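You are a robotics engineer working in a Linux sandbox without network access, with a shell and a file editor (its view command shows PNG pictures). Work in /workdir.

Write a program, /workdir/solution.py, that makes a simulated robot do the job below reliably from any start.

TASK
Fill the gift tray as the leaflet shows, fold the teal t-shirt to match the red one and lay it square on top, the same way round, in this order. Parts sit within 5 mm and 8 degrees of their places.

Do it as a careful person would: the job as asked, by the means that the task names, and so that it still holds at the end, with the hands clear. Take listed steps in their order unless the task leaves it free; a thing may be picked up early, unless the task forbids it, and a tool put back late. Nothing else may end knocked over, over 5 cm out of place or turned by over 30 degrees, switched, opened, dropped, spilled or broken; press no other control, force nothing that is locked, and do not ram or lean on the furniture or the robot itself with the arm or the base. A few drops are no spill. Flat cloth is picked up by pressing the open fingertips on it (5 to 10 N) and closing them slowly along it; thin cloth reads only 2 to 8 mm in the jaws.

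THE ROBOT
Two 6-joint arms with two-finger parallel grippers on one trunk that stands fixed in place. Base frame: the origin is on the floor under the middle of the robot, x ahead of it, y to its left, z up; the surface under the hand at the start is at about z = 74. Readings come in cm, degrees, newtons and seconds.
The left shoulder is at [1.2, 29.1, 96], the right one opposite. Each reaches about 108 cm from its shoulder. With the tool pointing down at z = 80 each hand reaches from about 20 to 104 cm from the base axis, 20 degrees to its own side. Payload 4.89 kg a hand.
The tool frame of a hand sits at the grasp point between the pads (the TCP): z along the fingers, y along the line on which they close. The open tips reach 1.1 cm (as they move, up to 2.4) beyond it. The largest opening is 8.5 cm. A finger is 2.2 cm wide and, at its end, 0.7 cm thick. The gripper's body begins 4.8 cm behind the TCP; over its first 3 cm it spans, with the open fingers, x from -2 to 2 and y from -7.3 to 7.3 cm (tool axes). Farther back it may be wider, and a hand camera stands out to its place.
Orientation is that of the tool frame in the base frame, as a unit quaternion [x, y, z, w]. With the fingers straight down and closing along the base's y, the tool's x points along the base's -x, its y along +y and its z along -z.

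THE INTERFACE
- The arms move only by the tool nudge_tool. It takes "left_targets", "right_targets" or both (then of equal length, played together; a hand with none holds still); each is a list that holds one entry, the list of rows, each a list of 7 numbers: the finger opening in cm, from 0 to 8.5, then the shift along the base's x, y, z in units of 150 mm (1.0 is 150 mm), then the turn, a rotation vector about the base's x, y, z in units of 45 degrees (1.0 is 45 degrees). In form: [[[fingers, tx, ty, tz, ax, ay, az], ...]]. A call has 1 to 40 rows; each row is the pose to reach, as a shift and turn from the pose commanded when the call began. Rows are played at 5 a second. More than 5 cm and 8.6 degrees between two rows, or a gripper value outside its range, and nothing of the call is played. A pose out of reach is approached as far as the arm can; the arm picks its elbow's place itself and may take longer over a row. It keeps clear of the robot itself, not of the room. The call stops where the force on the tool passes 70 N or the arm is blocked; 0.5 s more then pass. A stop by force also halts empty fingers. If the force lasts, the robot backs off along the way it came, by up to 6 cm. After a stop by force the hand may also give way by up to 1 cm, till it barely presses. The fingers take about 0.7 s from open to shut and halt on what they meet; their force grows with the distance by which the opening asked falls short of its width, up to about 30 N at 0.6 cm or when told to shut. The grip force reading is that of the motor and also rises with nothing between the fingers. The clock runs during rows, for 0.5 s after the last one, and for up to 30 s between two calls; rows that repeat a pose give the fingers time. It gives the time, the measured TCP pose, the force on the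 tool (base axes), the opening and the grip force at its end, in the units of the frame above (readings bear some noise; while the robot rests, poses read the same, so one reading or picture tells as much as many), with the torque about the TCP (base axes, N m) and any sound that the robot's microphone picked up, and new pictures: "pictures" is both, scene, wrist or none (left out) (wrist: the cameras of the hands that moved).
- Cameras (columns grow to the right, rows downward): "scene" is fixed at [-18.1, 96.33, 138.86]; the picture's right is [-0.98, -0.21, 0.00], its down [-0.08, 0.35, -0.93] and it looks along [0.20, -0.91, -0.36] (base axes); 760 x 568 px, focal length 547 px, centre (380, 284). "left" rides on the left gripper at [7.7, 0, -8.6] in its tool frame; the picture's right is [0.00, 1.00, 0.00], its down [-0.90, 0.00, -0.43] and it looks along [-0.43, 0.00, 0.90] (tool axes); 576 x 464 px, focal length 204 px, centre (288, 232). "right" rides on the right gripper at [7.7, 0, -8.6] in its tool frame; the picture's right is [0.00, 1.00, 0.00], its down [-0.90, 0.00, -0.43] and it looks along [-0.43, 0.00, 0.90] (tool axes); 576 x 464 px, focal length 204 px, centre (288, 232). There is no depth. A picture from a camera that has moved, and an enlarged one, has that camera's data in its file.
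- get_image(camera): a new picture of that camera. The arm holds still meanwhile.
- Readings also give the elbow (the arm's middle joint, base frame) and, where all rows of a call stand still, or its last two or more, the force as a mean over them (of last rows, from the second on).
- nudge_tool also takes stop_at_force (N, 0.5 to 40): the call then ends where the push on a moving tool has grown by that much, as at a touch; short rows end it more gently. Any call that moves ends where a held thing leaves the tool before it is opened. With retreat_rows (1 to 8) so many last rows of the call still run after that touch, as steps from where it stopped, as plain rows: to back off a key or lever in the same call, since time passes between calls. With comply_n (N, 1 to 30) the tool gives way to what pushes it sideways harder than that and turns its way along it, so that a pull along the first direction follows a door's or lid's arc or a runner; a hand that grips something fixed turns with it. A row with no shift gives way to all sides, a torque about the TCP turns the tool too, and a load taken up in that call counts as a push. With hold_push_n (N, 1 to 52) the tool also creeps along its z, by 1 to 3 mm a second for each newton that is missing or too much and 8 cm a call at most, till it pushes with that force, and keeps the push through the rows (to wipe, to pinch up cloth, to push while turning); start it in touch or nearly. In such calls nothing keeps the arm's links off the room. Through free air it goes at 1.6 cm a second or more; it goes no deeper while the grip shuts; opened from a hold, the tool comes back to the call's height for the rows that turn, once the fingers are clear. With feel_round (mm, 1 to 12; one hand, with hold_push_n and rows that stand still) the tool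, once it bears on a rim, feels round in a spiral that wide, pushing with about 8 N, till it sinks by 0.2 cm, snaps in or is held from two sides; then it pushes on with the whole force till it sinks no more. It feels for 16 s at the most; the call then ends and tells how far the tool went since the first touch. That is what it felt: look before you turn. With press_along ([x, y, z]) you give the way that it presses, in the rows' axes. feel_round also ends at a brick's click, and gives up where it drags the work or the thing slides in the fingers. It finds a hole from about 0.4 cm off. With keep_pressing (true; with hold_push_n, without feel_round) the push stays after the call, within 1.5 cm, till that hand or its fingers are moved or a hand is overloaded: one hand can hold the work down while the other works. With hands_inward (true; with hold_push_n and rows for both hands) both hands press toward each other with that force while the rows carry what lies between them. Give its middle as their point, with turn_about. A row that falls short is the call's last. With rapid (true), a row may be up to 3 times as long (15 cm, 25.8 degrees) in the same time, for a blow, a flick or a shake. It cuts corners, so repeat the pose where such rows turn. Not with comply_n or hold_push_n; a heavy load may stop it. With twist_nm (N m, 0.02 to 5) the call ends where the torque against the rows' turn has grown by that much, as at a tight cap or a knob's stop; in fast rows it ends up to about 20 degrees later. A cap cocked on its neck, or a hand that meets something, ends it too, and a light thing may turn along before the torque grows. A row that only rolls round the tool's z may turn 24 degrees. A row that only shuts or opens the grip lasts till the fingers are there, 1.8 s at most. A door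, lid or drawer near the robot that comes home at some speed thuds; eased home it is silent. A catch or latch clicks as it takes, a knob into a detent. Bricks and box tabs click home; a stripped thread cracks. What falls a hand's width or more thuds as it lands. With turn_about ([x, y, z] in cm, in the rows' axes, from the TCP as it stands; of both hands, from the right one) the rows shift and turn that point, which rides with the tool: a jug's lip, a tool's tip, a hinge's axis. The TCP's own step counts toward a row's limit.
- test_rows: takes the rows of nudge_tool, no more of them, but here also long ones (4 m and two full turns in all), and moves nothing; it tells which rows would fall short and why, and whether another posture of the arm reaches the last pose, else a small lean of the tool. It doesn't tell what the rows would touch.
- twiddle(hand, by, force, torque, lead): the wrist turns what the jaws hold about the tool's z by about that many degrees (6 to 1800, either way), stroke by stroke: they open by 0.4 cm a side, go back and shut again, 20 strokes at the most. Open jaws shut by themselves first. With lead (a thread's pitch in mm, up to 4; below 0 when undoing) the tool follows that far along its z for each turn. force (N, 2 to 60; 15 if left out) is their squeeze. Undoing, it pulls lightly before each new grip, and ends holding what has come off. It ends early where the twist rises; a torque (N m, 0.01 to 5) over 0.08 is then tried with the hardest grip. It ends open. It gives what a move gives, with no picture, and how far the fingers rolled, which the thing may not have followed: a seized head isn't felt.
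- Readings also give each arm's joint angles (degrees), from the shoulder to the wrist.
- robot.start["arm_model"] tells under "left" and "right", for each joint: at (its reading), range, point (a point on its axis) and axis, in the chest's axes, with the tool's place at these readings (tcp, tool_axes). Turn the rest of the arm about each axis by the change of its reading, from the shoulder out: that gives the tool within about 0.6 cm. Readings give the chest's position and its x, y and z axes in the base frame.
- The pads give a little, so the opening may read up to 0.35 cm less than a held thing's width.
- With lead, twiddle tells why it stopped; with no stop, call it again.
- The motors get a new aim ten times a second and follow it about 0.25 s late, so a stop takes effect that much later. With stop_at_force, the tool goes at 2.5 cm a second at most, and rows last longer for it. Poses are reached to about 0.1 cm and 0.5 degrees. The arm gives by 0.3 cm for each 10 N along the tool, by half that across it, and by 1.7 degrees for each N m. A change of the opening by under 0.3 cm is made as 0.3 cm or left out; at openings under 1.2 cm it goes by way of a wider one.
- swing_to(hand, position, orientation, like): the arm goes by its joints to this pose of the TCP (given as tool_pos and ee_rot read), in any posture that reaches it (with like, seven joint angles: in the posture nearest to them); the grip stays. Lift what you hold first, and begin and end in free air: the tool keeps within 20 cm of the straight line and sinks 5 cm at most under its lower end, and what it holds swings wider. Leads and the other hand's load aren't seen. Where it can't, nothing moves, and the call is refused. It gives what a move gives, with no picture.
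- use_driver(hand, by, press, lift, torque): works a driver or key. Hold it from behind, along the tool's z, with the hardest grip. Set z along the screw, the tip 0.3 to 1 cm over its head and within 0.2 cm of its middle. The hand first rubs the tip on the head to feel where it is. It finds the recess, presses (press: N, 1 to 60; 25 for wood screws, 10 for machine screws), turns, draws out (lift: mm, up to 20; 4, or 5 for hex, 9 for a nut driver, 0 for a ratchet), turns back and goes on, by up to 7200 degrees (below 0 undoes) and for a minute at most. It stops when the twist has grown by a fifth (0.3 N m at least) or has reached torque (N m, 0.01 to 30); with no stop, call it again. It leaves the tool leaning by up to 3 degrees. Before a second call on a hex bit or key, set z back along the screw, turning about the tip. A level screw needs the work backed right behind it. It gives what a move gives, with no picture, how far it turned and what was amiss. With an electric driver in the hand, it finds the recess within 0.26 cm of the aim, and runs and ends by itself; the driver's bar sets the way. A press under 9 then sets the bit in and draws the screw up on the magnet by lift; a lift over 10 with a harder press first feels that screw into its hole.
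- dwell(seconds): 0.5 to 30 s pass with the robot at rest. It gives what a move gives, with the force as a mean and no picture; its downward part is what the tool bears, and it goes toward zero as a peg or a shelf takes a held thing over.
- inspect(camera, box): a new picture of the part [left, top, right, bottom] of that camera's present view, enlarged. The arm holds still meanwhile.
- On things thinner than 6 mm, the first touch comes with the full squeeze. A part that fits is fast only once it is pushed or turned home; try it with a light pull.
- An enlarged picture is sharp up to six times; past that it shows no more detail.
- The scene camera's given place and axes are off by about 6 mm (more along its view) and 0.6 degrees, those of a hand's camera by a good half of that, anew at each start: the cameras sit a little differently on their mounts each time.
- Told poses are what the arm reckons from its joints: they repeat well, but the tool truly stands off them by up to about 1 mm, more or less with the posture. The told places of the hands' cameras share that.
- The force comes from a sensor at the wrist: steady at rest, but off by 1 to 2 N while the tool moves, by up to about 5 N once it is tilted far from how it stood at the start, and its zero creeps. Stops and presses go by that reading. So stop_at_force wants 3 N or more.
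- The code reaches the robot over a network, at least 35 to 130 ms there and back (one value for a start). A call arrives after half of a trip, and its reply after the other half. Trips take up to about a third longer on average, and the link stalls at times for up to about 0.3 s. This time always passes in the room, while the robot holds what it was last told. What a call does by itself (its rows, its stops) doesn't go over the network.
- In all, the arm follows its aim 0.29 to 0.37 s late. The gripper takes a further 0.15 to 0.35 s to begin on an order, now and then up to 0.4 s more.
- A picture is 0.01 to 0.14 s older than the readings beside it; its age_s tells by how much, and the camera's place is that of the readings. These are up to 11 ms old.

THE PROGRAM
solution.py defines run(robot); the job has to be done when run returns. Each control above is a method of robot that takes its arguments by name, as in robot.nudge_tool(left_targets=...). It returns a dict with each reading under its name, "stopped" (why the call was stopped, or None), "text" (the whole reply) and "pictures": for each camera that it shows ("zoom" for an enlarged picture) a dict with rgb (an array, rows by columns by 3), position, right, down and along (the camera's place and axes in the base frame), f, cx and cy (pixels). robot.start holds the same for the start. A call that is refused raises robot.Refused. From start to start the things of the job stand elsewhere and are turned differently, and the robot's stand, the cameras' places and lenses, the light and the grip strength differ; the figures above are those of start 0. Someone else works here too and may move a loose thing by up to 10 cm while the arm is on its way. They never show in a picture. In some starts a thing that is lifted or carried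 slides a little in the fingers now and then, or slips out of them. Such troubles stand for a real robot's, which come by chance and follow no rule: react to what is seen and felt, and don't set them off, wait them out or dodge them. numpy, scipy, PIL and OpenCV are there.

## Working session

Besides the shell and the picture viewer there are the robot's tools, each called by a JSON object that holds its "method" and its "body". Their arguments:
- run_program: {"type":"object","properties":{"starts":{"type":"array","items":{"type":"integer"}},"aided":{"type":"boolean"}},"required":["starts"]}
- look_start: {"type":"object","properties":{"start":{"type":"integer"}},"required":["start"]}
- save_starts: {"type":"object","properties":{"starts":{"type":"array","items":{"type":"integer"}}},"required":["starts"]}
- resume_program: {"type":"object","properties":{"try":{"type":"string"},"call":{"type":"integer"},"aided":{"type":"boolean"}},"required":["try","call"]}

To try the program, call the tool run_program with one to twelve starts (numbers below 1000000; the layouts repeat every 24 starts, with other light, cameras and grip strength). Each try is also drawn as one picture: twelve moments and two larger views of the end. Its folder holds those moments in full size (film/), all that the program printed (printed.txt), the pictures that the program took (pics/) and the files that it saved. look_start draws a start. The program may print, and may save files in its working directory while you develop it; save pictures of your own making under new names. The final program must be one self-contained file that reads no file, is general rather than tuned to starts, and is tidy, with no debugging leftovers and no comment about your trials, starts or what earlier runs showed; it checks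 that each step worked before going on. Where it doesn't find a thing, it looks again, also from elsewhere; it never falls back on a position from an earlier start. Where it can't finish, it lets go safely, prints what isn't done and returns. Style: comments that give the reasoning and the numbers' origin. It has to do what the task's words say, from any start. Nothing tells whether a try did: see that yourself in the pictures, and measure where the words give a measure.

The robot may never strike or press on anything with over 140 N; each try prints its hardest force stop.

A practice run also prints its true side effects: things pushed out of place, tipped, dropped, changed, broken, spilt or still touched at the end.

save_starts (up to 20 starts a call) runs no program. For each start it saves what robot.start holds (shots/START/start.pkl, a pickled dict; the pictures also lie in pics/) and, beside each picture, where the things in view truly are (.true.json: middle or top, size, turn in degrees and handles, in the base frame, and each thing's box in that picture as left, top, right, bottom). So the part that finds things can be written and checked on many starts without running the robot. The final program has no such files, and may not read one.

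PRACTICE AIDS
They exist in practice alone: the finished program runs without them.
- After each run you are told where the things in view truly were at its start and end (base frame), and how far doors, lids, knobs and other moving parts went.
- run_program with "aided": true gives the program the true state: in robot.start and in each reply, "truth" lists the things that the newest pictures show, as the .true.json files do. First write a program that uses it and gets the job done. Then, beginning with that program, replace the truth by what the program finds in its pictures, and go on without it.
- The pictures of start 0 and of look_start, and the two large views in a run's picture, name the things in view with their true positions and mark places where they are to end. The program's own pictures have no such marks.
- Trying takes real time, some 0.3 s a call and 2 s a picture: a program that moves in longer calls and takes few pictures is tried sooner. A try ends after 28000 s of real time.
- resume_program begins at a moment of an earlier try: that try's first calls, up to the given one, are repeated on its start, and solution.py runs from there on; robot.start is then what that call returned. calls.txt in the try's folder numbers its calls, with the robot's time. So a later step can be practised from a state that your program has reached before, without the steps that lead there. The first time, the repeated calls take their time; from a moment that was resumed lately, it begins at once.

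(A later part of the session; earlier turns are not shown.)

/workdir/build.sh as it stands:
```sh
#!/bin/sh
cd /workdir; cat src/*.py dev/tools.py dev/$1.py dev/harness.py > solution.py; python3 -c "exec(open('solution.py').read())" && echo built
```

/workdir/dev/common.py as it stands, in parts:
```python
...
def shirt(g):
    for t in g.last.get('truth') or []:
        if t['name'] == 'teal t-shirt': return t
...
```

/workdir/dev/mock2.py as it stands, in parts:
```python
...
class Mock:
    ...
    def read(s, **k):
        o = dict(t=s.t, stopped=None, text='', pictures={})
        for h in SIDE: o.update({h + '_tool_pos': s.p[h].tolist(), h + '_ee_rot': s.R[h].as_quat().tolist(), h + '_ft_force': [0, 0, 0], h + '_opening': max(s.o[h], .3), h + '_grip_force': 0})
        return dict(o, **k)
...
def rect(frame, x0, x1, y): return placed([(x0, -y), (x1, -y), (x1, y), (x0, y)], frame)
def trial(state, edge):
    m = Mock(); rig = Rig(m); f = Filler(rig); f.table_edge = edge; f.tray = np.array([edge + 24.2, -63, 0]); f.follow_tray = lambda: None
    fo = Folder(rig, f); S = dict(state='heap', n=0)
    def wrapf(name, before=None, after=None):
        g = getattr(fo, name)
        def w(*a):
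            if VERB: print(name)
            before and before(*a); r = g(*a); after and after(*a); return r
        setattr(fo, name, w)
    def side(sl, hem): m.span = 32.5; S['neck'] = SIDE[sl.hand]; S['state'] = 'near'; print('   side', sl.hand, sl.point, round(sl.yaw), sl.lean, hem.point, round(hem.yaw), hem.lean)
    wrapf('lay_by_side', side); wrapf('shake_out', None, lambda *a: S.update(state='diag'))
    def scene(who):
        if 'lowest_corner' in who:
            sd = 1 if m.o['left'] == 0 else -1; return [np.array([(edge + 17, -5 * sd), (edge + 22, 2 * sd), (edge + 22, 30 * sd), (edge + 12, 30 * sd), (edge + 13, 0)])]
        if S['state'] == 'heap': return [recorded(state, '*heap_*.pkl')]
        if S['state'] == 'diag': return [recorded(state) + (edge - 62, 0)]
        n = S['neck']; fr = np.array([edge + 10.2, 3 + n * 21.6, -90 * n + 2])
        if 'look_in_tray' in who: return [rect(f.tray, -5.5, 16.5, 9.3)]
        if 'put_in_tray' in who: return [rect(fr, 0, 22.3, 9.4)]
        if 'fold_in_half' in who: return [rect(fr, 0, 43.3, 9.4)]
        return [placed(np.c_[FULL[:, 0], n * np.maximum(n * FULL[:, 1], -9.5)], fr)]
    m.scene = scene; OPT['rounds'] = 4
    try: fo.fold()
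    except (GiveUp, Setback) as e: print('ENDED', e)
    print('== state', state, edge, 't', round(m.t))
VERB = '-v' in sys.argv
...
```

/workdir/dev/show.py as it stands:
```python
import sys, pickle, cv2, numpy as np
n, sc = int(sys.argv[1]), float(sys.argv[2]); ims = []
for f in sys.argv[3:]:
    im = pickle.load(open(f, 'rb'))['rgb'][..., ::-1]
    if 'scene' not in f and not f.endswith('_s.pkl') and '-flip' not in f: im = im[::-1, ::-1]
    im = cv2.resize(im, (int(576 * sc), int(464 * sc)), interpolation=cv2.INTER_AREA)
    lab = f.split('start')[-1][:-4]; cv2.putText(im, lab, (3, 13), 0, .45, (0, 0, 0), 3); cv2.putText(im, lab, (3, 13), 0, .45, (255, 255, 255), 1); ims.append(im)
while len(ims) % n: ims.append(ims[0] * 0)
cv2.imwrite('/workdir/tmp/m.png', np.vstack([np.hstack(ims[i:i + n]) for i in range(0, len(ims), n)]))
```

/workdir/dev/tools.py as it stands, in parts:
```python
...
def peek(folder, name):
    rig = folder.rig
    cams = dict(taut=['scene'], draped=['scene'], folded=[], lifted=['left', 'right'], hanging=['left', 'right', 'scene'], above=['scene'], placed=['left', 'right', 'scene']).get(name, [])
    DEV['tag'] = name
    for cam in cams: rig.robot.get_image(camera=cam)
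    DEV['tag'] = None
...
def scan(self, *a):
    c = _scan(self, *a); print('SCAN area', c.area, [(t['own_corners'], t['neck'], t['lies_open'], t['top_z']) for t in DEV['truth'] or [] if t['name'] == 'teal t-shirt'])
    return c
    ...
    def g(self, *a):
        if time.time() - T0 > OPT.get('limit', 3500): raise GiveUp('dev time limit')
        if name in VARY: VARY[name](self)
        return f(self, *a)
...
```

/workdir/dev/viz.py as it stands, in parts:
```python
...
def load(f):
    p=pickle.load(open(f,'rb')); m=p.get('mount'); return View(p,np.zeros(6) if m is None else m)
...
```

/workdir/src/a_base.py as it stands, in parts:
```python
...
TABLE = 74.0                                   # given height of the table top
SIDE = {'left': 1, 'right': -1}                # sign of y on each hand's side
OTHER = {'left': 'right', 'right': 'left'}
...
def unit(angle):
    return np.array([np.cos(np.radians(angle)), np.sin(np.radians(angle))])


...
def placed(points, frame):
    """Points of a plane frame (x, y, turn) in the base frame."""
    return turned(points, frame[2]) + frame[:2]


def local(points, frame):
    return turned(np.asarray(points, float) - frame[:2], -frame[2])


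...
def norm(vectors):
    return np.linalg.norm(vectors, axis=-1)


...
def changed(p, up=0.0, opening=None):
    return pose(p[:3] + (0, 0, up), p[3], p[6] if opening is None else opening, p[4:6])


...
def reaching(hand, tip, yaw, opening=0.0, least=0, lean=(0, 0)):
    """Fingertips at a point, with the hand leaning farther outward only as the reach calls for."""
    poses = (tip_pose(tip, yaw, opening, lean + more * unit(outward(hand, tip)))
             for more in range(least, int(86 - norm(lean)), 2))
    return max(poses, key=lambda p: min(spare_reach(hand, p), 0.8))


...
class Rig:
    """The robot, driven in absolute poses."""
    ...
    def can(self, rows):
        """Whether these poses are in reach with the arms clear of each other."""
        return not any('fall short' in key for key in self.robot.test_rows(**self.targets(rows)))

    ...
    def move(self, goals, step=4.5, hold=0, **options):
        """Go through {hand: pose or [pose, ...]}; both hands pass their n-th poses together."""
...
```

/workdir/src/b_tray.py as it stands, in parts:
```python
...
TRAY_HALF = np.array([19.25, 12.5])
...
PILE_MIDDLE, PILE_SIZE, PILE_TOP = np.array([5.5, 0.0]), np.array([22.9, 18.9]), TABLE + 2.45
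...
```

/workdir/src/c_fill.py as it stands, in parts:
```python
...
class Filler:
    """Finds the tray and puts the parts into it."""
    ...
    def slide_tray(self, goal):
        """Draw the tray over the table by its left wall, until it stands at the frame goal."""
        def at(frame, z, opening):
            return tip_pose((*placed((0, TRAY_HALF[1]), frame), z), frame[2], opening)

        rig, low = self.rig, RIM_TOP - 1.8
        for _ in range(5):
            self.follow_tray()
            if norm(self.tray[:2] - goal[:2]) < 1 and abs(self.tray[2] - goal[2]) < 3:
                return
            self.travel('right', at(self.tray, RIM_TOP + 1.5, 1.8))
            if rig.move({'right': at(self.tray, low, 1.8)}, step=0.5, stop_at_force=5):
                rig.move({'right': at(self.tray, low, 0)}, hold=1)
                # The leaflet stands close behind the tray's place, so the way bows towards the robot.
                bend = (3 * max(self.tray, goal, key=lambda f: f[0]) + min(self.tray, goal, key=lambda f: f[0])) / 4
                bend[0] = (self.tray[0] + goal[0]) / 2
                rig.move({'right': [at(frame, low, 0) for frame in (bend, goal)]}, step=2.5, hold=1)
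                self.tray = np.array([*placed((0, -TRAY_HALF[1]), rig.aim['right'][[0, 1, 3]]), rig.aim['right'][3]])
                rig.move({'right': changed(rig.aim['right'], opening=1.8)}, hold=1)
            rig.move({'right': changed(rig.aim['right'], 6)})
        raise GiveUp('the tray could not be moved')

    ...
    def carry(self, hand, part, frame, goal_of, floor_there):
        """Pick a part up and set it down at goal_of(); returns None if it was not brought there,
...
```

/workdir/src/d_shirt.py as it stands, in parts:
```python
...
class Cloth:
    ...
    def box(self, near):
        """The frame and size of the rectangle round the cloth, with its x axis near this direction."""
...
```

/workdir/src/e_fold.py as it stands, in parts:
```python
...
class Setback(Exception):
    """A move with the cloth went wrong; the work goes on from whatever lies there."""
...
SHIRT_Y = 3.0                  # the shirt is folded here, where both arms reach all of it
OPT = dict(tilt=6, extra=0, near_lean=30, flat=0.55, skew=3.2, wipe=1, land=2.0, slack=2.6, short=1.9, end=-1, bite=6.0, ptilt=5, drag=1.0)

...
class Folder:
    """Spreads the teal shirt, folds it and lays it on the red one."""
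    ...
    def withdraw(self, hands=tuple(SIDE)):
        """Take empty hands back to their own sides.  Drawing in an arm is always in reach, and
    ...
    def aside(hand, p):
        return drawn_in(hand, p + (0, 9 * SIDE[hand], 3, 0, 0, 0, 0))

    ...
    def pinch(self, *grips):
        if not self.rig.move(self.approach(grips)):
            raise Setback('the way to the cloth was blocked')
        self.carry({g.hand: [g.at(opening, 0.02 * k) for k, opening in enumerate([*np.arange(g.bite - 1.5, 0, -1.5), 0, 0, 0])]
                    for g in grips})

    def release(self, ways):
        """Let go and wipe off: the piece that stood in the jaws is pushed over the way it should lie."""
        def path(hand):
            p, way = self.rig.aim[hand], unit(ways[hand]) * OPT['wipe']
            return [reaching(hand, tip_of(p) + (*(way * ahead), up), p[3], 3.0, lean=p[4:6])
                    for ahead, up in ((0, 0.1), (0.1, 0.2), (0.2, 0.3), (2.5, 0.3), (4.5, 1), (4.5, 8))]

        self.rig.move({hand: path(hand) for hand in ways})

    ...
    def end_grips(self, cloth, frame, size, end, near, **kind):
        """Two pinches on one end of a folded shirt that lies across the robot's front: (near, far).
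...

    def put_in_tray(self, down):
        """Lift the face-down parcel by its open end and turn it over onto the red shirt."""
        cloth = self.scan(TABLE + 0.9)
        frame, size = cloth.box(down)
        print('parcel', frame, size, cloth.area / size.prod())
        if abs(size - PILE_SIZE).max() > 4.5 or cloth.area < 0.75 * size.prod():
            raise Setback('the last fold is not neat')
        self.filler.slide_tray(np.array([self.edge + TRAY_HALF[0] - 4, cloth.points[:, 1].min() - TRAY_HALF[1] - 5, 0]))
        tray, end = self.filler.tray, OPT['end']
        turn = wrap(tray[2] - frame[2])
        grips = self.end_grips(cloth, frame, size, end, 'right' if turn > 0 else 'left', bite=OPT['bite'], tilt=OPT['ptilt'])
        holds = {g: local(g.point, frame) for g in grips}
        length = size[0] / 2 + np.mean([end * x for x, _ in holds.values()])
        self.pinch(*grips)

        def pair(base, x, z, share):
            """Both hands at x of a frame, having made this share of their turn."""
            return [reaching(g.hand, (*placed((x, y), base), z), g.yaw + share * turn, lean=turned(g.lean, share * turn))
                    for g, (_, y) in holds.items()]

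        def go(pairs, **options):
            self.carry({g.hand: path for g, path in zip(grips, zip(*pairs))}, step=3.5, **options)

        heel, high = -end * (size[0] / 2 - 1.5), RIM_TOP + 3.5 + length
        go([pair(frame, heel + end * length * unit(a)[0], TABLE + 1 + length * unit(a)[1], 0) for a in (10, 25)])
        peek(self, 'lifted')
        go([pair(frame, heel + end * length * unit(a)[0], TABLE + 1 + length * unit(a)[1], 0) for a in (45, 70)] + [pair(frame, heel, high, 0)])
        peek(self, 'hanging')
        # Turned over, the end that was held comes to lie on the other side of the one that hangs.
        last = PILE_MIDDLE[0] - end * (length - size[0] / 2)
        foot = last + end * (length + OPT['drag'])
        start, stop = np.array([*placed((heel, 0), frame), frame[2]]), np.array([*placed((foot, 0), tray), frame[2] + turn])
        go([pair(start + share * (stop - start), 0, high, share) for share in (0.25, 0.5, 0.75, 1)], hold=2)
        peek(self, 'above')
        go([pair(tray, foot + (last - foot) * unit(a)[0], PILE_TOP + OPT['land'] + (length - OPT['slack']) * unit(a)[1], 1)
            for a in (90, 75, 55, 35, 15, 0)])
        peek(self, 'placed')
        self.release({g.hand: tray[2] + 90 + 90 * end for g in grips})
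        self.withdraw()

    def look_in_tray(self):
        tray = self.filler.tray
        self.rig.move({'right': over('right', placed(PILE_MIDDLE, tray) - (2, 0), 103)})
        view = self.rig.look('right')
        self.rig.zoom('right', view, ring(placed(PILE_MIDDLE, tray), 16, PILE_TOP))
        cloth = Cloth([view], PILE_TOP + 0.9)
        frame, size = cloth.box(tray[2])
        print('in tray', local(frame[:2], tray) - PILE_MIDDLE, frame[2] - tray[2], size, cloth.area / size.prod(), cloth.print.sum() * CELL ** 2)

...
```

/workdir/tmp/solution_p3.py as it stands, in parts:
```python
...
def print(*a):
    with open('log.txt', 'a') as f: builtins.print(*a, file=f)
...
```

View /workdir/tmp/m.png

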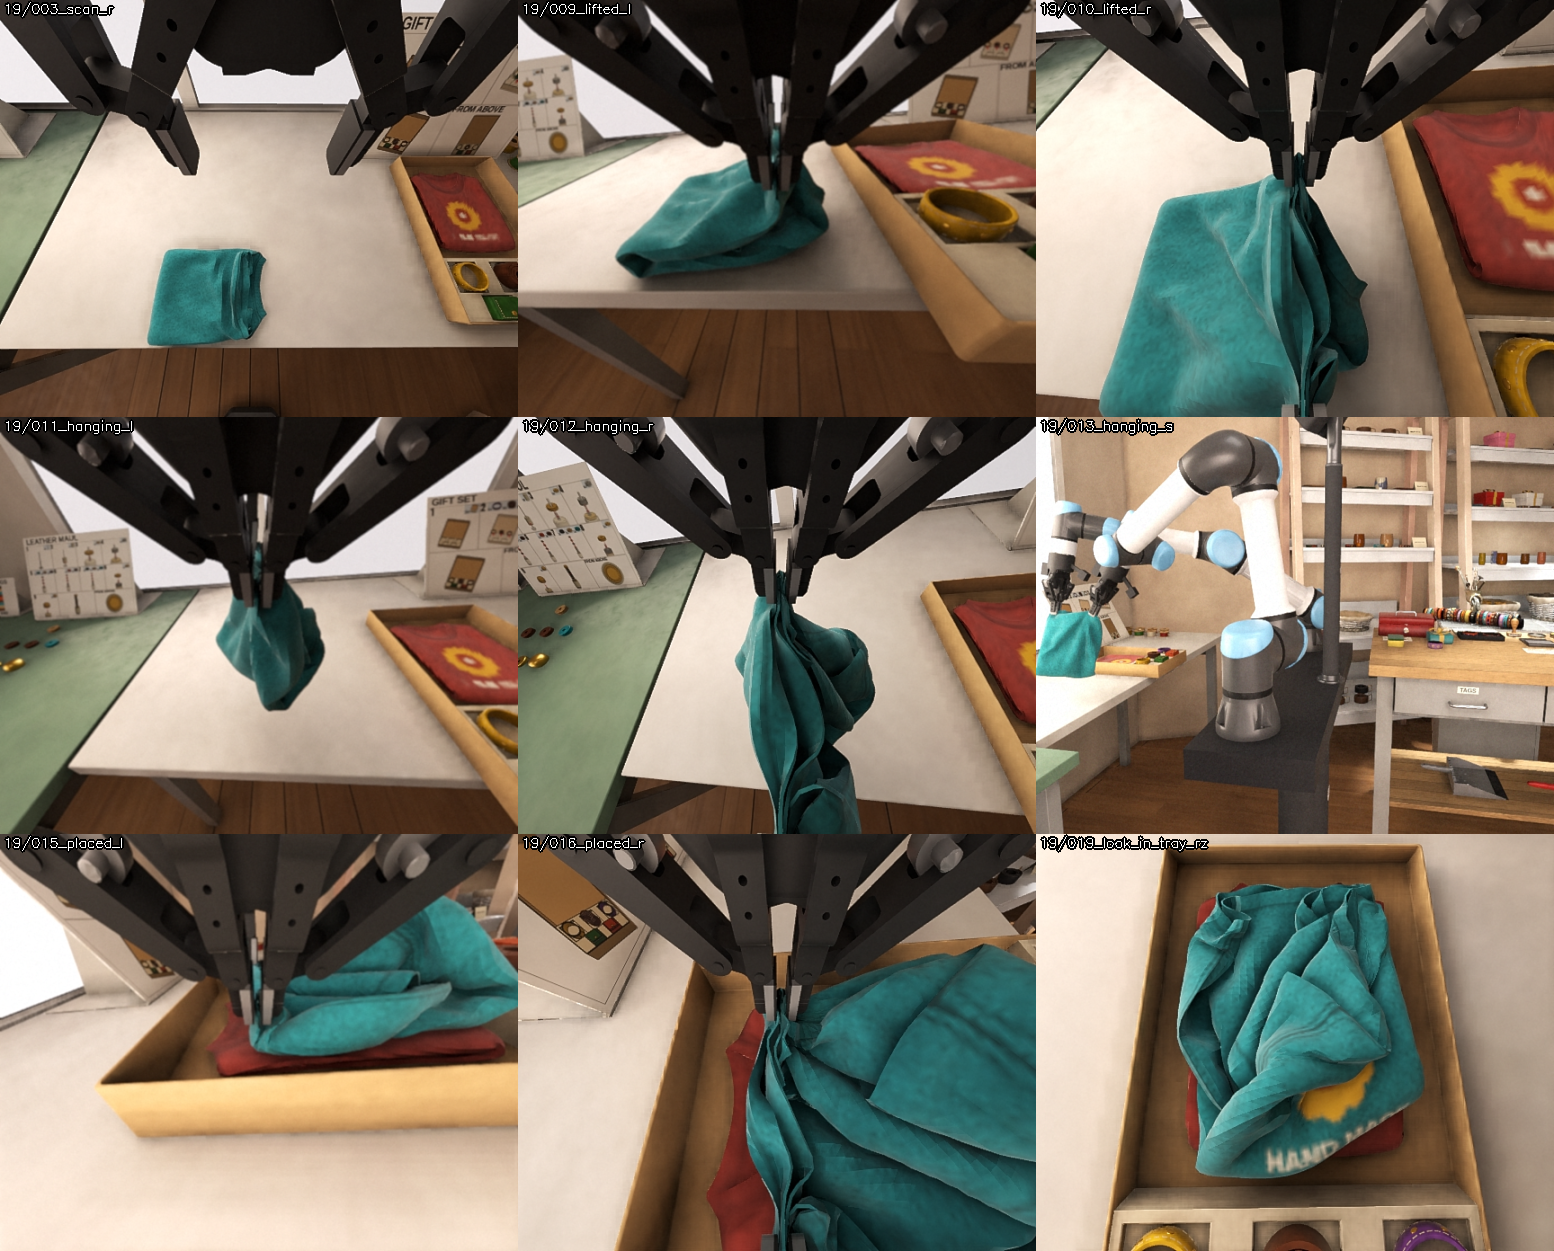

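```bash
cd /workdir && sed -n '1,3p;188,194p;214,222p' runs/019_start19/calls.txt | cut -c1-150; wc -l runs/019_start19/calls.txt
```

```text
1 2.3 s nudge_tool
2 5.2 s nudge_tool
3 5.2 s get_image
188 270.0 s nudge_tool
189 272.4 s nudge_tool
190 275.2 s nudge_tool
191 278.0 s nudge_tool
192 282.0 s nudge_tool
193 282.1 s get_image
194 284.1 s nudge_tool
214 320.2 s nudge_tool
215 321.4 s nudge_tool
216 323.7 s nudge_tool
217 323.7 s get_image
218 323.8 s inspect
219 324.1 s test_rows
220 327.6 s nudge_tool
221 330.3 s nudge_tool
222 332.7 s nudge_tool
257 runs/019_start19/calls.txt
```

```bash
cd /workdir && python3 - <<'E'
s=open('src/e_fold.py').read()
s=s.replace("def release(self, ways):","def release(self, ways, far=1.0):").replace("unit(ways[hand]) * OPT['wipe']","unit(ways[hand]) * far")
s=s.replace("self.release({g.hand: tray[2] + 90 + 90 * end for g in grips})","self.release({g.hand: tray[2] + 90 + 90 * end for g in grips}, 0.7)")
open('src/e_fold.py','w').write(s)
E
cat > dev/p6.py <<'E'
def run(robot):
    rig = Rig(robot); f = Filler(rig)
    f.tray = np.array([75.14, -21.58, 0.55]); f.table_edge = 59.8; rig.mount['right'] = np.array([0.392, -0.040, -0.107, 0.075, -0.401, -0.178])
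    for h in SIDE: rig.aim[h][6] = 3.0
    OPT.update(end=1, bite=4.5, ptilt=3, drag=2.0)
    fo = Folder(rig, f)
    fo.put_in_tray(90)
    fo.look_in_tray()
E
./build.sh p6; python3 dev/mock2.py 0 -v end=1 2>&1 | tail -14
```

```text
built
   t121 ['put_in_tray', 'slide_tray', 'move'] rows 2 spare 9.0 near 49 cam 14 [79.8 -3.  79.2]
   t122 ['put_in_tray', 'slide_tray', 'move'] rows 2 spare 8.1 near 46 cam 17 [79.8 -3.  85.2]
   t125 ['put_in_tray', 'pinch', 'move'] rows 14 spare 5.7 near 15 cam 6 [82.2  4.2 76. ] [67.7  3.7 76.3]
   t127 ['pinch', 'carry', 'move'] rows 6 spare 6.8 near 15 cam 6 [82.1  7.1 76.3] [67.3  6.7 76.6]
   t128 ['go', 'carry', 'move'] rows 4 spare 6.9 near 15 cam 8 [82.1  7.3 84.7] [67.3  6.8 84.4]
   t130 ['go', 'carry', 'move'] rows 8 spare 7.3 near 15 cam 16 [ 81.6  22.9 101.7] [ 66.8  22.4 101.4]
   t135 ['go', 'carry', 'move'] rows 22 spare 0.8 near 14 cam 30 [ 96.   -7.9 101.1] [ 97.  -23.6 101.3]
   t138 ['go', 'carry', 'move'] rows 12 spare 0.9 near 15 cam 10 [79.3 -8.7 80.9] [ 79.3 -23.5  80.6]
   t140 ['put_in_tray', 'release', 'move'] rows 7 spare 1.2 near 15 cam 10 [76.2 -8.7 88.8] [ 76.2 -23.5  88.5]
   t144 ['put_in_tray', 'withdraw', 'move'] rows 14 spare 4.1 near 17 cam 26 [ 66.  36. 106.]
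   t148 ['put_in_tray', 'withdraw', 'move'] rows 17 spare 20.2 near 62 cam 21 [ 66. -36. 106.]
   t150 ['fold', 'look_in_tray', 'move'] rows 7 spare 0.5 near 57 cam 38 [ 88.1 -16.4 103. ]
in tray [-0.4 -0.1] 0.01638440555500189 [20.3 17.2] 1.0196127763576477 0.0
== state 0 64.5 t 150
```

{"method": "resume_program", "body": {"try": "019_start19", "call": 215, "aided": true}}

```text
start 19: the program ran to its end; ended at 361 s after 29 calls; force stops 0; side effects: gift tray was pushed out of place; picture: runs/020_start19/film.png
truly, at the start (base frame, cm): gift bracelet middle [68.9, -31.8, 74.9], turned -89.0 degrees; coiled leather strap middle [82.5, -33.1, 75.1], turned 115.0 degrees; gift bracelet middle [68.1, -16.7, 74.9], turned -108.0 degrees; coin purse middle [76.9, -25.5, 74.9], turned -176.0 degrees; coin purse middle [69.7, -6.0, 74.9], turned 5.0 degrees; teal t-shirt middle [88.1, -18.3, 77.0], its own corners (two of the hem, then the upper outer ends) [[84.6, -17.2, 74.2], [85.6, -11.4, 74.2], [83.7, -15.1, 76.3], [91.6, -18.3, 74.1]], the middle of its top edge [91.4, -12.0, 74.2], 21% lying open; card gift tray middle [83.5, -53.0, 76.2], turned -90.0 degrees
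truly, at the end (base frame, cm): gift bracelet middle [63.8, -13.0, 78.5], turned -98.0 degrees; coiled leather strap middle [64.0, -21.7, 78.7], turned -90.0 degrees; gift bracelet middle [64.1, -30.3, 78.5], turned -112.0 degrees; coin purse middle [58.4, -17.1, 78.5], turned -89.0 degrees; coin purse middle [58.6, -26.4, 78.5], turned -89.0 degrees; teal t-shirt middle [78.9, -22.2, 77.7], its own corners (two of the hem, then the upper outer ends) [[85.7, -10.5, 75.6], [87.1, -25.5, 77.3], [83.7, -19.0, 77.1], [82.9, -26.5, 78.0]], the middle of its top edge [91.6, -23.8, 76.6], 30% lying open; folded red t-shirt middle [80.6, -21.4, 75.4], turned -90.0 degrees; card gift tray middle [75.1, -21.6, 76.2], turned -90.0 degrees
```

```bash
cd /workdir; R=runs/020_start19; cut -c1-200 $R/log.txt | grep -v pic; python3 dev/show.py 3 0.9 $R/*lifted*.pkl $R/*hanging*.pkl $R/*above*.pkl $R/*placed_[lr].pkl $R/*tray_rz.pkl
```

```text
#1 t324.2 r177 scan<scan<put_in_tray<run | l [66.0, 36.0, 106.0] F[0.2, -0.6, -0.3] o8.48 g0.0 | r [76.8, -3.0, 108.2] F[0.1, -0.2, -0.5] o8.48 g0.1 
#3 t325.5 r180 scan<scan<put_in_tray<run | l [66.0, 35.9, 106.0] F[0.0, -0.6, -0.1] o8.48 g0.0 | r [80.5, -10.1, 111.1] F[0.7, 0.5, -0.3] o8.48 g0.0 
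SCAN area 370.5 [([[66.6, -1.5, 75.0], [74.4, 1.1, 75.0], [65.1, 7.1, 76.0], [73.7, 6.1, 75.5]], [71.0, -3.2, 74.2], 0.25, 78.1)]
parcel [69.7   6.96 92.06] [22.62 17.71] 0.924847325108621
#5 t328.1 r184 insert_view<refit_tray<follow_tray | r [69.5, -21.7, 98.0] F[0.2, 0.8, -0.3] o8.48 g0.0 
     fit_insert -> (array([ 75.11, -21.6 ,   0.51]), array([ 0.39, -0.04, -0.11,  0.07, -0.4 , -0.18]), np.float64(0.6774193548387096))
#8 test every row is in reach
#9 t332.0 r198 pinch<put_in_tray<run<run | l [62.0, 16.5, 76.8] F[-1.5, 0.3, 7.4] o4.52 g2.0 | r [75.5, 17.0, 76.8] F[0.2, 0.7, 8.8] o4.56 g1.3 
#10 t333.7 r221 pinch<put_in_tray<run | l [62.0, 14.3, 77.0] F[-1.4, -0.6, 9.0] o0.6 g44.4 | r [75.5, 15.0, 77.1] F[-0.2, 4.5, 11.7] o0.68 g45.0 
#11 t335.3 r240 go<put_in_tray<run | l [62.0, 14.0, 85.0] F[-1.4, 0.3, -1.8] o0.6 g45.4 | r [75.5, 14.6, 85.4] F[0.1, 0.4, -0.1] o0.64 g44.8 
#14 t337.9 r268 go<put_in_tray<run | l [62.5, -3.1, 102.9] F[-1.0, 0.3, -1.7] o0.6 g44.6 | r [76.1, -2.5, 103.3] F[-0.4, 0.9, -0.7] o0.64 g45.0 
#18 t343.6 r342 go<put_in_tray<run | l [93.0, -13.6, 102.3] F[-2.2, 1.6, -2.9] o0.56 g44.8 | r [93.6, -27.5, 103.3] F[0.2, 1.1, -0.8] o0.6 g44.8 
#20 t347.0 r393 go<put_in_tray<run | l [73.1, -14.2, 80.6] F[-0.8, 0.5, 0.4] o0.52 g44.7 | r [73.3, -27.6, 81.0] F[-0.8, 0.4, 2.4] o0.6 g44.2 
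#24 t350.1 r429 release<put_in_tray<run<run | l [70.0, -14.3, 88.5] F[-0.1, 1.1, -1.2] o3.04 g0.1 | r [70.2, -27.6, 88.9] F[0.1, 1.0, -0.4] o3.0 g0.0 
#25 t353.7 r434 withdraw<put_in_tray<run<run | r [66.0, -36.0, 106.0] F[0.2, 0.5, -0.4] o8.52 g0.1 
#26 t357.8 r438 withdraw<put_in_tray<run<run | l [65.9, 35.9, 106.0] F[-0.4, -1.0, 0.0] o8.52 g0.1 
#27 t360.6 r441 look_in_tray<run<run<<module> | r [86.3, -21.5, 103.1] F[-0.5, 0.6, 0.0] o8.52 g0.0 
in tray [-0.46  0.5 ] -3.056809814087488 [24.71 21.1 ] 0.8452583942589921 56.9375
real 442.4878604412079
```

View /workdir/tmp/m.png

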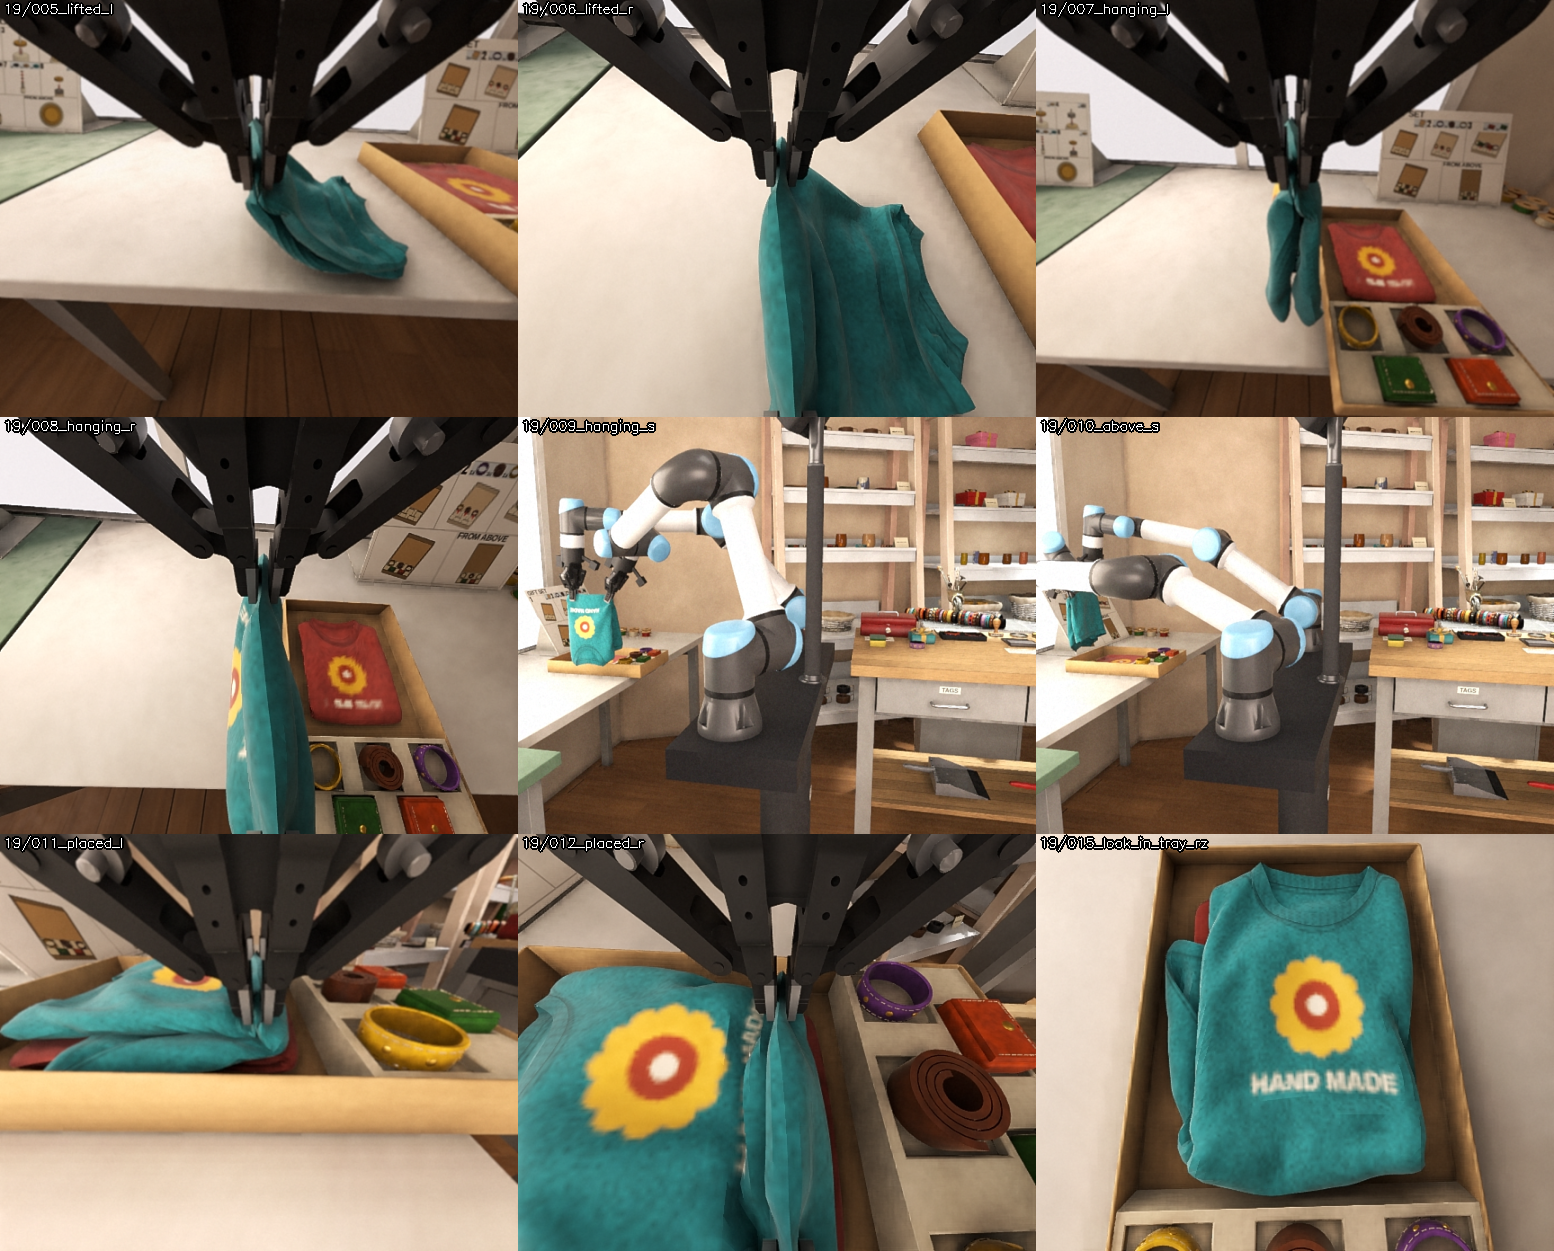

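```bash
cd /workdir; python3 - <<'E'
import pickle,cv2,numpy as np,glob
ims=[]
for f in sorted(glob.glob('runs/020_start19/*_s.pkl')):
    im=pickle.load(open(f,'rb'))['rgb'][220:370,0:200,::-1]; ims.append(cv2.resize(im,None,fx=2.6,fy=2.6,interpolation=cv2.INTER_CUBIC))
cv2.imwrite('tmp/m.png',np.hstack(ims))
E
ls runs/020_start19/film
```

```text
00_275s.png
01_290s.png
02_290s.png
03_305s.png
04_321s.png
05_321s.png
06_338s.png
07_338s.png
08_344s.png
09_347s.png
10_347s.png
11_361s.png
```

View /workdir/tmp/m.png

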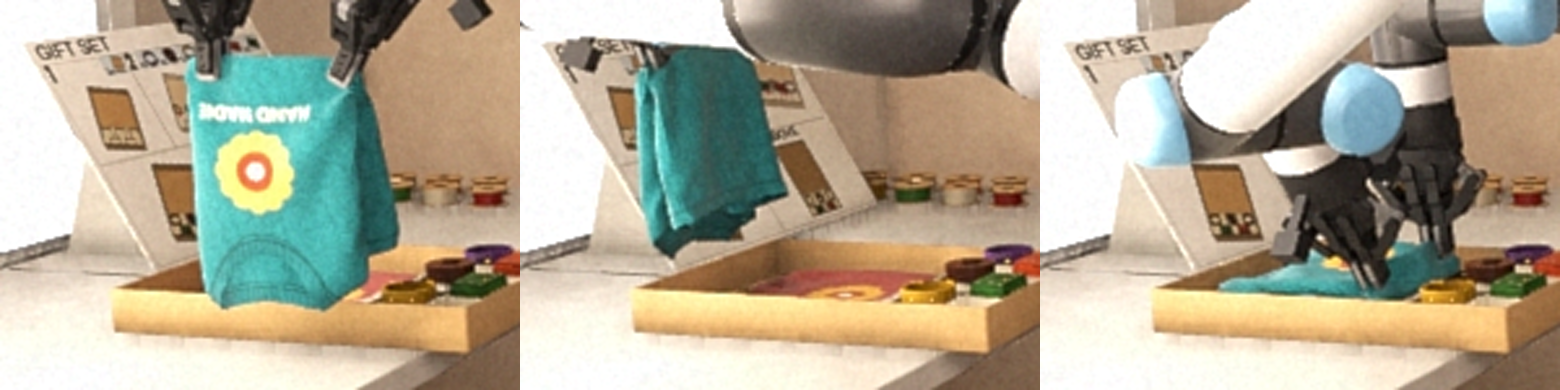

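```bash
cd /workdir && cp src/e_fold.py tmp/e_fold_hang.py && python3 - <<'E'
s=open('src/e_fold.py').read()
a=s.index("    def put_in_tray(self, down):"); b=s.index("    def look_in_tray(self):")
s=s[:a]+'''    def put_in_tray(self, down):
        """Peel the face-down parcel up by its fold and draw it over the tray's end onto the red
        shirt.  It is never lifted clear, for hanging free the side folds spring open."""
        cloth = self.scan(TABLE + 0.9)
        frame, size = cloth.box(down)
        print('parcel', frame, size, cloth.area / size.prod())
        if abs(size - PILE_SIZE).max() > 4.5 or cloth.area < 0.75 * size.prod():
            raise Setback('the last fold is not neat')
        self.filler.slide_tray(np.array([*placed((-size[0] / 2 - OPT['gap'] - TRAY_HALF[0], 0), frame), frame[2]]))
        tray = self.filler.tray
        grips = self.end_grips(cloth, frame, size, 1, OPT['near'], tilt=OPT['ptilt'])
        self.pinch(*grips)
        paths = {}
        for grip in grips:
            x, y = local(grip.point, frame)
            end = placed((PILE_MIDDLE[0] - x + OPT['back'], y), tray)
            paths[grip.hand] = [reaching(grip.hand, (*(grip.point + share * (end - grip.point)), TABLE + z), grip.yaw, lean=grip.lean)
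                                for share, z in OPT['peel']]
        if OPT.get('watch'):
            for k in range(1, len(OPT['peel'])):
                self.carry({h: p[k - 1] for h, p in paths.items()}, step=3)
                peek(self, 'lifted' if k > 2 else '')
            paths = {h: p[-1] for h, p in paths.items()}
        self.carry(paths, step=3)
        peek(self, 'placed')
        self.release({g.hand: tray[2] + 180 for g in grips}, 0.7)
        self.withdraw()

'''+s[b:]
s=s.replace("OPT = dict(","OPT = dict(gap=2.5, near='left', back=0.5, peel=((0.07, 7), (0.23, 13), (0.42, 15), (0.6, 14), (0.75, 11), (0.88, 7.5), (1, 4.5)), ").replace("ptilt=5","ptilt=3")
open('src/e_fold.py','w').write(s)
s=open('src/c_fill.py').read()
a=s.index("                # The leaflet stands close behind"); b=s.index("                self.tray = np.array([*placed((0, -TRAY_HALF[1])")
s=s[:a]+'''                # It is turned where its corners clear both the leaflet and the folded shirt.
                turning = [np.array([self.table_edge + 14, -36, frame[2]]) for frame in (self.tray, goal)]
                way = turning * int(abs(self.tray[2] - goal[2]) > 20) + [goal]
                rig.move({'right': [at(frame, low, 0) for ends in zip([self.tray] + way, way)
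                                    for frame in np.linspace(*ends, 4)[1:]]}, step=2.5, hold=1)
'''+s[b:]
open('src/c_fill.py','w').write(s)
s=open('dev/tools.py').read()
s=s.replace("lifted=['left', 'right']","lifted=['left']")
open('dev/tools.py','w').write(s)
E
cat > dev/p6.py <<'E'
def run(robot):
    rig = Rig(robot); f = Filler(rig)
    f.tray = np.array([75.14, -21.58, 0.55]); f.table_edge = 59.8; rig.mount['right'] = np.array([0.392, -0.040, -0.107, 0.075, -0.401, -0.178])
    for h in SIDE: rig.aim[h][6] = 3.0
    OPT.update(watch=1)
    fo = Folder(rig, f)
    fo.put_in_tray(90)
    fo.look_in_tray()
    f.slide_tray(np.array([83.47, -53.01, 0.04]))
    fo.look_in_tray()
    fo.withdraw()
E
./build.sh p6; cat > tmp/t1.py <<'E'
exec(open('/workdir/dev/mock2.py').read().split("def trial")[0]); VERB=True
for edge in (59.8,64.5):
    m = Mock(); rig = Rig(m); f = Filler(rig); f.table_edge = edge; f.tray = np.array([edge + 24.2, -63, 0]); f.follow_tray = lambda: None
    fo = Folder(rig, f); m.scene=lambda who:[rect(f.tray, -5.5, 16.5, 9.3)] if 'look_in_tray' in who else [rect(np.array([edge+9.9,-4,92]),0,22.5,8.9)]
    fo.put_in_tray(90); fo.look_in_tray(); f.slide_tray(np.array([edge + 24.2, -63, 0]))
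E
python3 tmp/t1.py 2>&1 | cut -c1-150
```

```text
built
   t2 ['put_in_tray', 'scan', 'move'] rows 8 spare 3.1 near 41 cam 41 [ 66.  36. 106.] [ 76.8  -3.  108.2]
   t3 ['put_in_tray', 'scan', 'move'] rows 2 spare 5.8 near 45 cam 41 [ 66.  36. 106.] [ 80.5 -10.1 111.1]
parcel [69.3  7.1 92. ] [22.4 17.7] 0.9977070389476599
   t7 ['slide_tray', 'travel', 'move'] rows 14 spare 8.4 near 49 cam 17 [ 84.  -50.5  82.5]
   t9 ['put_in_tray', 'slide_tray', 'move'] rows 7 spare 13.6 near 92 cam 14 [ 84.  -50.5  79.2]
   t10 ['put_in_tray', 'slide_tray', 'move'] rows 2 spare 14.0 near 92 cam 14 [ 84.  -50.5  79.2]
   t16 ['put_in_tray', 'slide_tray', 'move'] rows 31 spare 15.0 near 66 cam 14 [ 58.  -26.2  79.2]
   t17 ['put_in_tray', 'slide_tray', 'move'] rows 2 spare 38.4 near 68 cam 14 [ 58.  -26.2  79.2]
   t18 ['put_in_tray', 'slide_tray', 'move'] rows 2 spare 37.0 near 66 cam 17 [ 58.  -26.2  85.2]
   t23 ['put_in_tray', 'pinch', 'move'] rows 18 spare 1.6 near 13 cam 6 [61.6 17.  76.4] [75.  17.5 76.2]
   t24 ['pinch', 'carry', 'move'] rows 5 spare 2.8 near 14 cam 6 [61.6 14.7 76.5] [75.1 15.2 76.4]
   t29 ['put_in_tray', 'carry', 'move'] rows 21 spare 4.2 near 14 cam 8 [ 63.  -27.7  80.6] [ 76.6 -27.3  80.9]
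   t31 ['put_in_tray', 'release', 'move'] rows 7 spare 6.4 near 14 cam 10 [ 63.2 -30.8  88.6] [ 76.7 -30.4  88.9]
   t33 ['put_in_tray', 'withdraw', 'move'] rows 5 spare 22.1 near 11 cam 26 [ 66. -36. 106.]
   t37 ['put_in_tray', 'withdraw', 'move'] rows 17 spare 8.4 near 16 cam 21 [ 66.  36. 106.]
   t38 ['<module>', 'look_in_tray', 'move'] rows 5 spare 12.3 near 57 cam 38 [ 76.  -20.3 103. ]
in tray [-0.   0.2] 0.3487941188111705 [20.4 17.3] 1.0012850464624734 0.0
   t42 ['slide_tray', 'travel', 'move'] rows 15 spare 12.3 near 57 cam 17 [ 58.  -26.2  82.5]
   t44 ['<module>', 'slide_tray', 'move'] rows 7 spare 37.8 near 67 cam 14 [ 58.  -26.2  79.2]
   t45 ['<module>', 'slide_tray', 'move'] rows 2 spare 38.4 near 68 cam 14 [ 58.  -26.2  79.2]
   t52 ['<module>', 'slide_tray', 'move'] rows 31 spare 14.0 near 66 cam 14 [ 84.  -50.5  79.2]
   t53 ['<module>', 'slide_tray', 'move'] rows 2 spare 14.0 near 92 cam 14 [ 84.  -50.5  79.2]
   t54 ['<module>', 'slide_tray', 'move'] rows 2 spare 13.1 near 91 cam 17 [ 84.  -50.5  85.2]
   t2 ['put_in_tray', 'scan', 'move'] rows 9 spare 1.2 near 42 cam 41 [ 66.  36. 106.] [ 81.4  -3.  108.2]
   t3 ['put_in_tray', 'scan', 'move'] rows 2 spare 3.0 near 46 cam 41 [ 66.  36. 106.] [ 85.2 -10.1 111.1]
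parcel [74.   7.1 92.4] [22.4 17.8] 0.995028195725166
   t7 ['slide_tray', 'travel', 'move'] rows 14 spare 4.5 near 50 cam 17 [ 88.7 -50.5  82.5]
   t9 ['put_in_tray', 'slide_tray', 'move'] rows 7 spare 8.9 near 93 cam 14 [ 88.7 -50.5  79.2]
   t10 ['put_in_tray', 'slide_tray', 'move'] rows 2 spare 9.3 near 93 cam 14 [ 88.7 -50.5  79.2]
   t17 ['put_in_tray', 'slide_tray', 'move'] rows 31 spare 10.3 near 66 cam 14 [ 62.9 -26.4  79.2]
   t18 ['put_in_tray', 'slide_tray', 'move'] rows 2 spare 33.6 near 68 cam 14 [ 62.9 -26.4  79.2]
   t19 ['put_in_tray', 'slide_tray', 'move'] rows 2 spare 32.3 near 66 cam 17 [ 62.9 -26.4  85.2]
   t23 ['put_in_tray', 'pinch', 'move'] rows 19 spare 1.8 near 13 cam 6 [66.2 16.9 76.4] [79.3 17.5 76.3]
   t25 ['pinch', 'carry', 'move'] rows 5 spare 2.7 near 13 cam 6 [66.2 14.7 76.5] [79.3 15.2 76.5]
   t29 ['put_in_tray', 'carry', 'move'] rows 21 spare 4.2 near 13 cam 8 [ 68.  -27.8  80.6] [ 81.1 -27.3  80.9]
   t31 ['put_in_tray', 'release', 'move'] rows 7 spare 3.4 near 13 cam 10 [ 68.2 -31.   88.6] [ 81.3 -30.4  88.8]
   t33 ['put_in_tray', 'withdraw', 'move'] rows 6 spare 22.1 near 10 cam 24 [ 66. -36. 106.]
   t37 ['put_in_tray', 'withdraw', 'move'] rows 17 spare 5.5 near 14 cam 21 [ 66.  36. 106.]
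   t39 ['<module>', 'look_in_tray', 'move'] rows 5 spare 8.0 near 58 cam 38 [ 80.9 -20.4 103. ]
in tray [0.  0.1] 0.24524263713612982 [20.4 17.3] 0.9995469190729759 0.0
   t42 ['slide_tray', 'travel', 'move'] rows 15 spare 8.0 near 58 cam 17 [ 62.9 -26.4  82.5]
   t44 ['<module>', 'slide_tray', 'move'] rows 7 spare 33.1 near 67 cam 14 [ 62.9 -26.4  79.2]
   t45 ['<module>', 'slide_tray', 'move'] rows 2 spare 33.6 near 68 cam 14 [ 62.9 -26.4  79.2]
   t52 ['<module>', 'slide_tray', 'move'] rows 31 spare 9.3 near 66 cam 14 [ 88.7 -50.5  79.2]
   t53 ['<module>', 'slide_tray', 'move'] rows 2 spare 9.3 near 93 cam 14 [ 88.7 -50.5  79.2]
   t54 ['<module>', 'slide_tray', 'move'] rows 2 spare 8.4 near 92 cam 17 [ 88.7 -50.5  85.2]
```

```bash
cd /workdir && cat > dev/p6.py <<'E'
def run(robot):
    rig = Rig(robot); f = Filler(rig)
    f.tray = np.array([75.14, -21.58, 0.55]); f.table_edge = 59.8; rig.mount['right'] = np.array([0.392, -0.040, -0.107, 0.075, -0.401, -0.178])
    for h in SIDE: rig.aim[h][6] = 3.0
    OPT.update(watch=1)
    fo = Folder(rig, f); fo.withdraw(); ok = {}
    for near in SIDE:
        for x in (63.0, 68.0):
            for lean in (30, 40):
                res = []
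                for y in (44, 40, 24, 15, -10, -16, -20, -24, -28, -32):
                    g = {near: reaching(near, (x, y, 78.5), 0, lean=np.array([lean, 0])), OTHER[near]: reaching(OTHER[near], (x + 12.6, y, 78.5), 0)}
                    ok[near, x, lean, y] = rig.can({h: [fo.aside(h, changed(p, 7)), changed(p, 3), p] for h, p in g.items()}); res.append((y, int(ok[near, x, lean, y]), int(norm(g[OTHER[near]][4:6]))))
                print('PAIR', near, x, lean, res)
    OPT['near'] = 'right' if ok['right', 63.0, 30, -28] else 'left'
    fo.put_in_tray(90)
    fo.look_in_tray()
    f.slide_tray(np.array([83.47, -53.01, 0.04]))
    fo.look_in_tray()
    fo.withdraw()
E
./build.sh p6
```

```text
built
```

{"method": "resume_program", "body": {"try": "019_start19", "call": 215, "aided": true}}

```text
start 19: the program ran to its end; ended at 417 s after 138 calls; force stops 0; side effects: none; picture: runs/021_start19/film.png
truly, at the start (base frame, cm): gift bracelet middle [68.9, -31.8, 74.9], turned -89.0 degrees; coiled leather strap middle [82.5, -33.1, 75.1], turned 115.0 degrees; gift bracelet middle [68.1, -16.7, 74.9], turned -108.0 degrees; coin purse middle [76.9, -25.5, 74.9], turned -176.0 degrees; coin purse middle [69.7, -6.0, 74.9], turned 5.0 degrees; teal t-shirt middle [88.1, -18.3, 77.0], its own corners (two of the hem, then the upper outer ends) [[84.6, -17.2, 74.2], [85.6, -11.4, 74.2], [83.7, -15.1, 76.3], [91.6, -18.3, 74.1]], the middle of its top edge [91.4, -12.0, 74.2], 21% lying open; card gift tray middle [83.5, -53.0, 76.2], turned -90.0 degrees
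truly, at the end (base frame, cm): gift bracelet middle [72.1, -43.8, 78.5], turned -100.0 degrees; coiled leather strap middle [72.1, -52.3, 78.7], turned -92.0 degrees; gift bracelet middle [71.9, -61.0, 78.5], turned -113.0 degrees; coin purse middle [66.6, -47.6, 78.5], turned -91.0 degrees; coin purse middle [66.5, -56.9, 78.5], turned -90.0 degrees; teal t-shirt middle [88.4, -53.0, 77.7], its own corners (two of the hem, then the upper outer ends) [[97.2, -46.6, 76.9], [93.7, -58.0, 78.1], [90.8, -47.7, 77.1], [91.5, -57.0, 78.1]], the middle of its top edge [100.4, -54.3, 76.2], 27% lying open; card gift tray middle [83.2, -52.6, 76.2], turned -91.0 degrees; folded red t-shirt middle [88.7, -52.5, 75.4], turned -91.0 degrees
```

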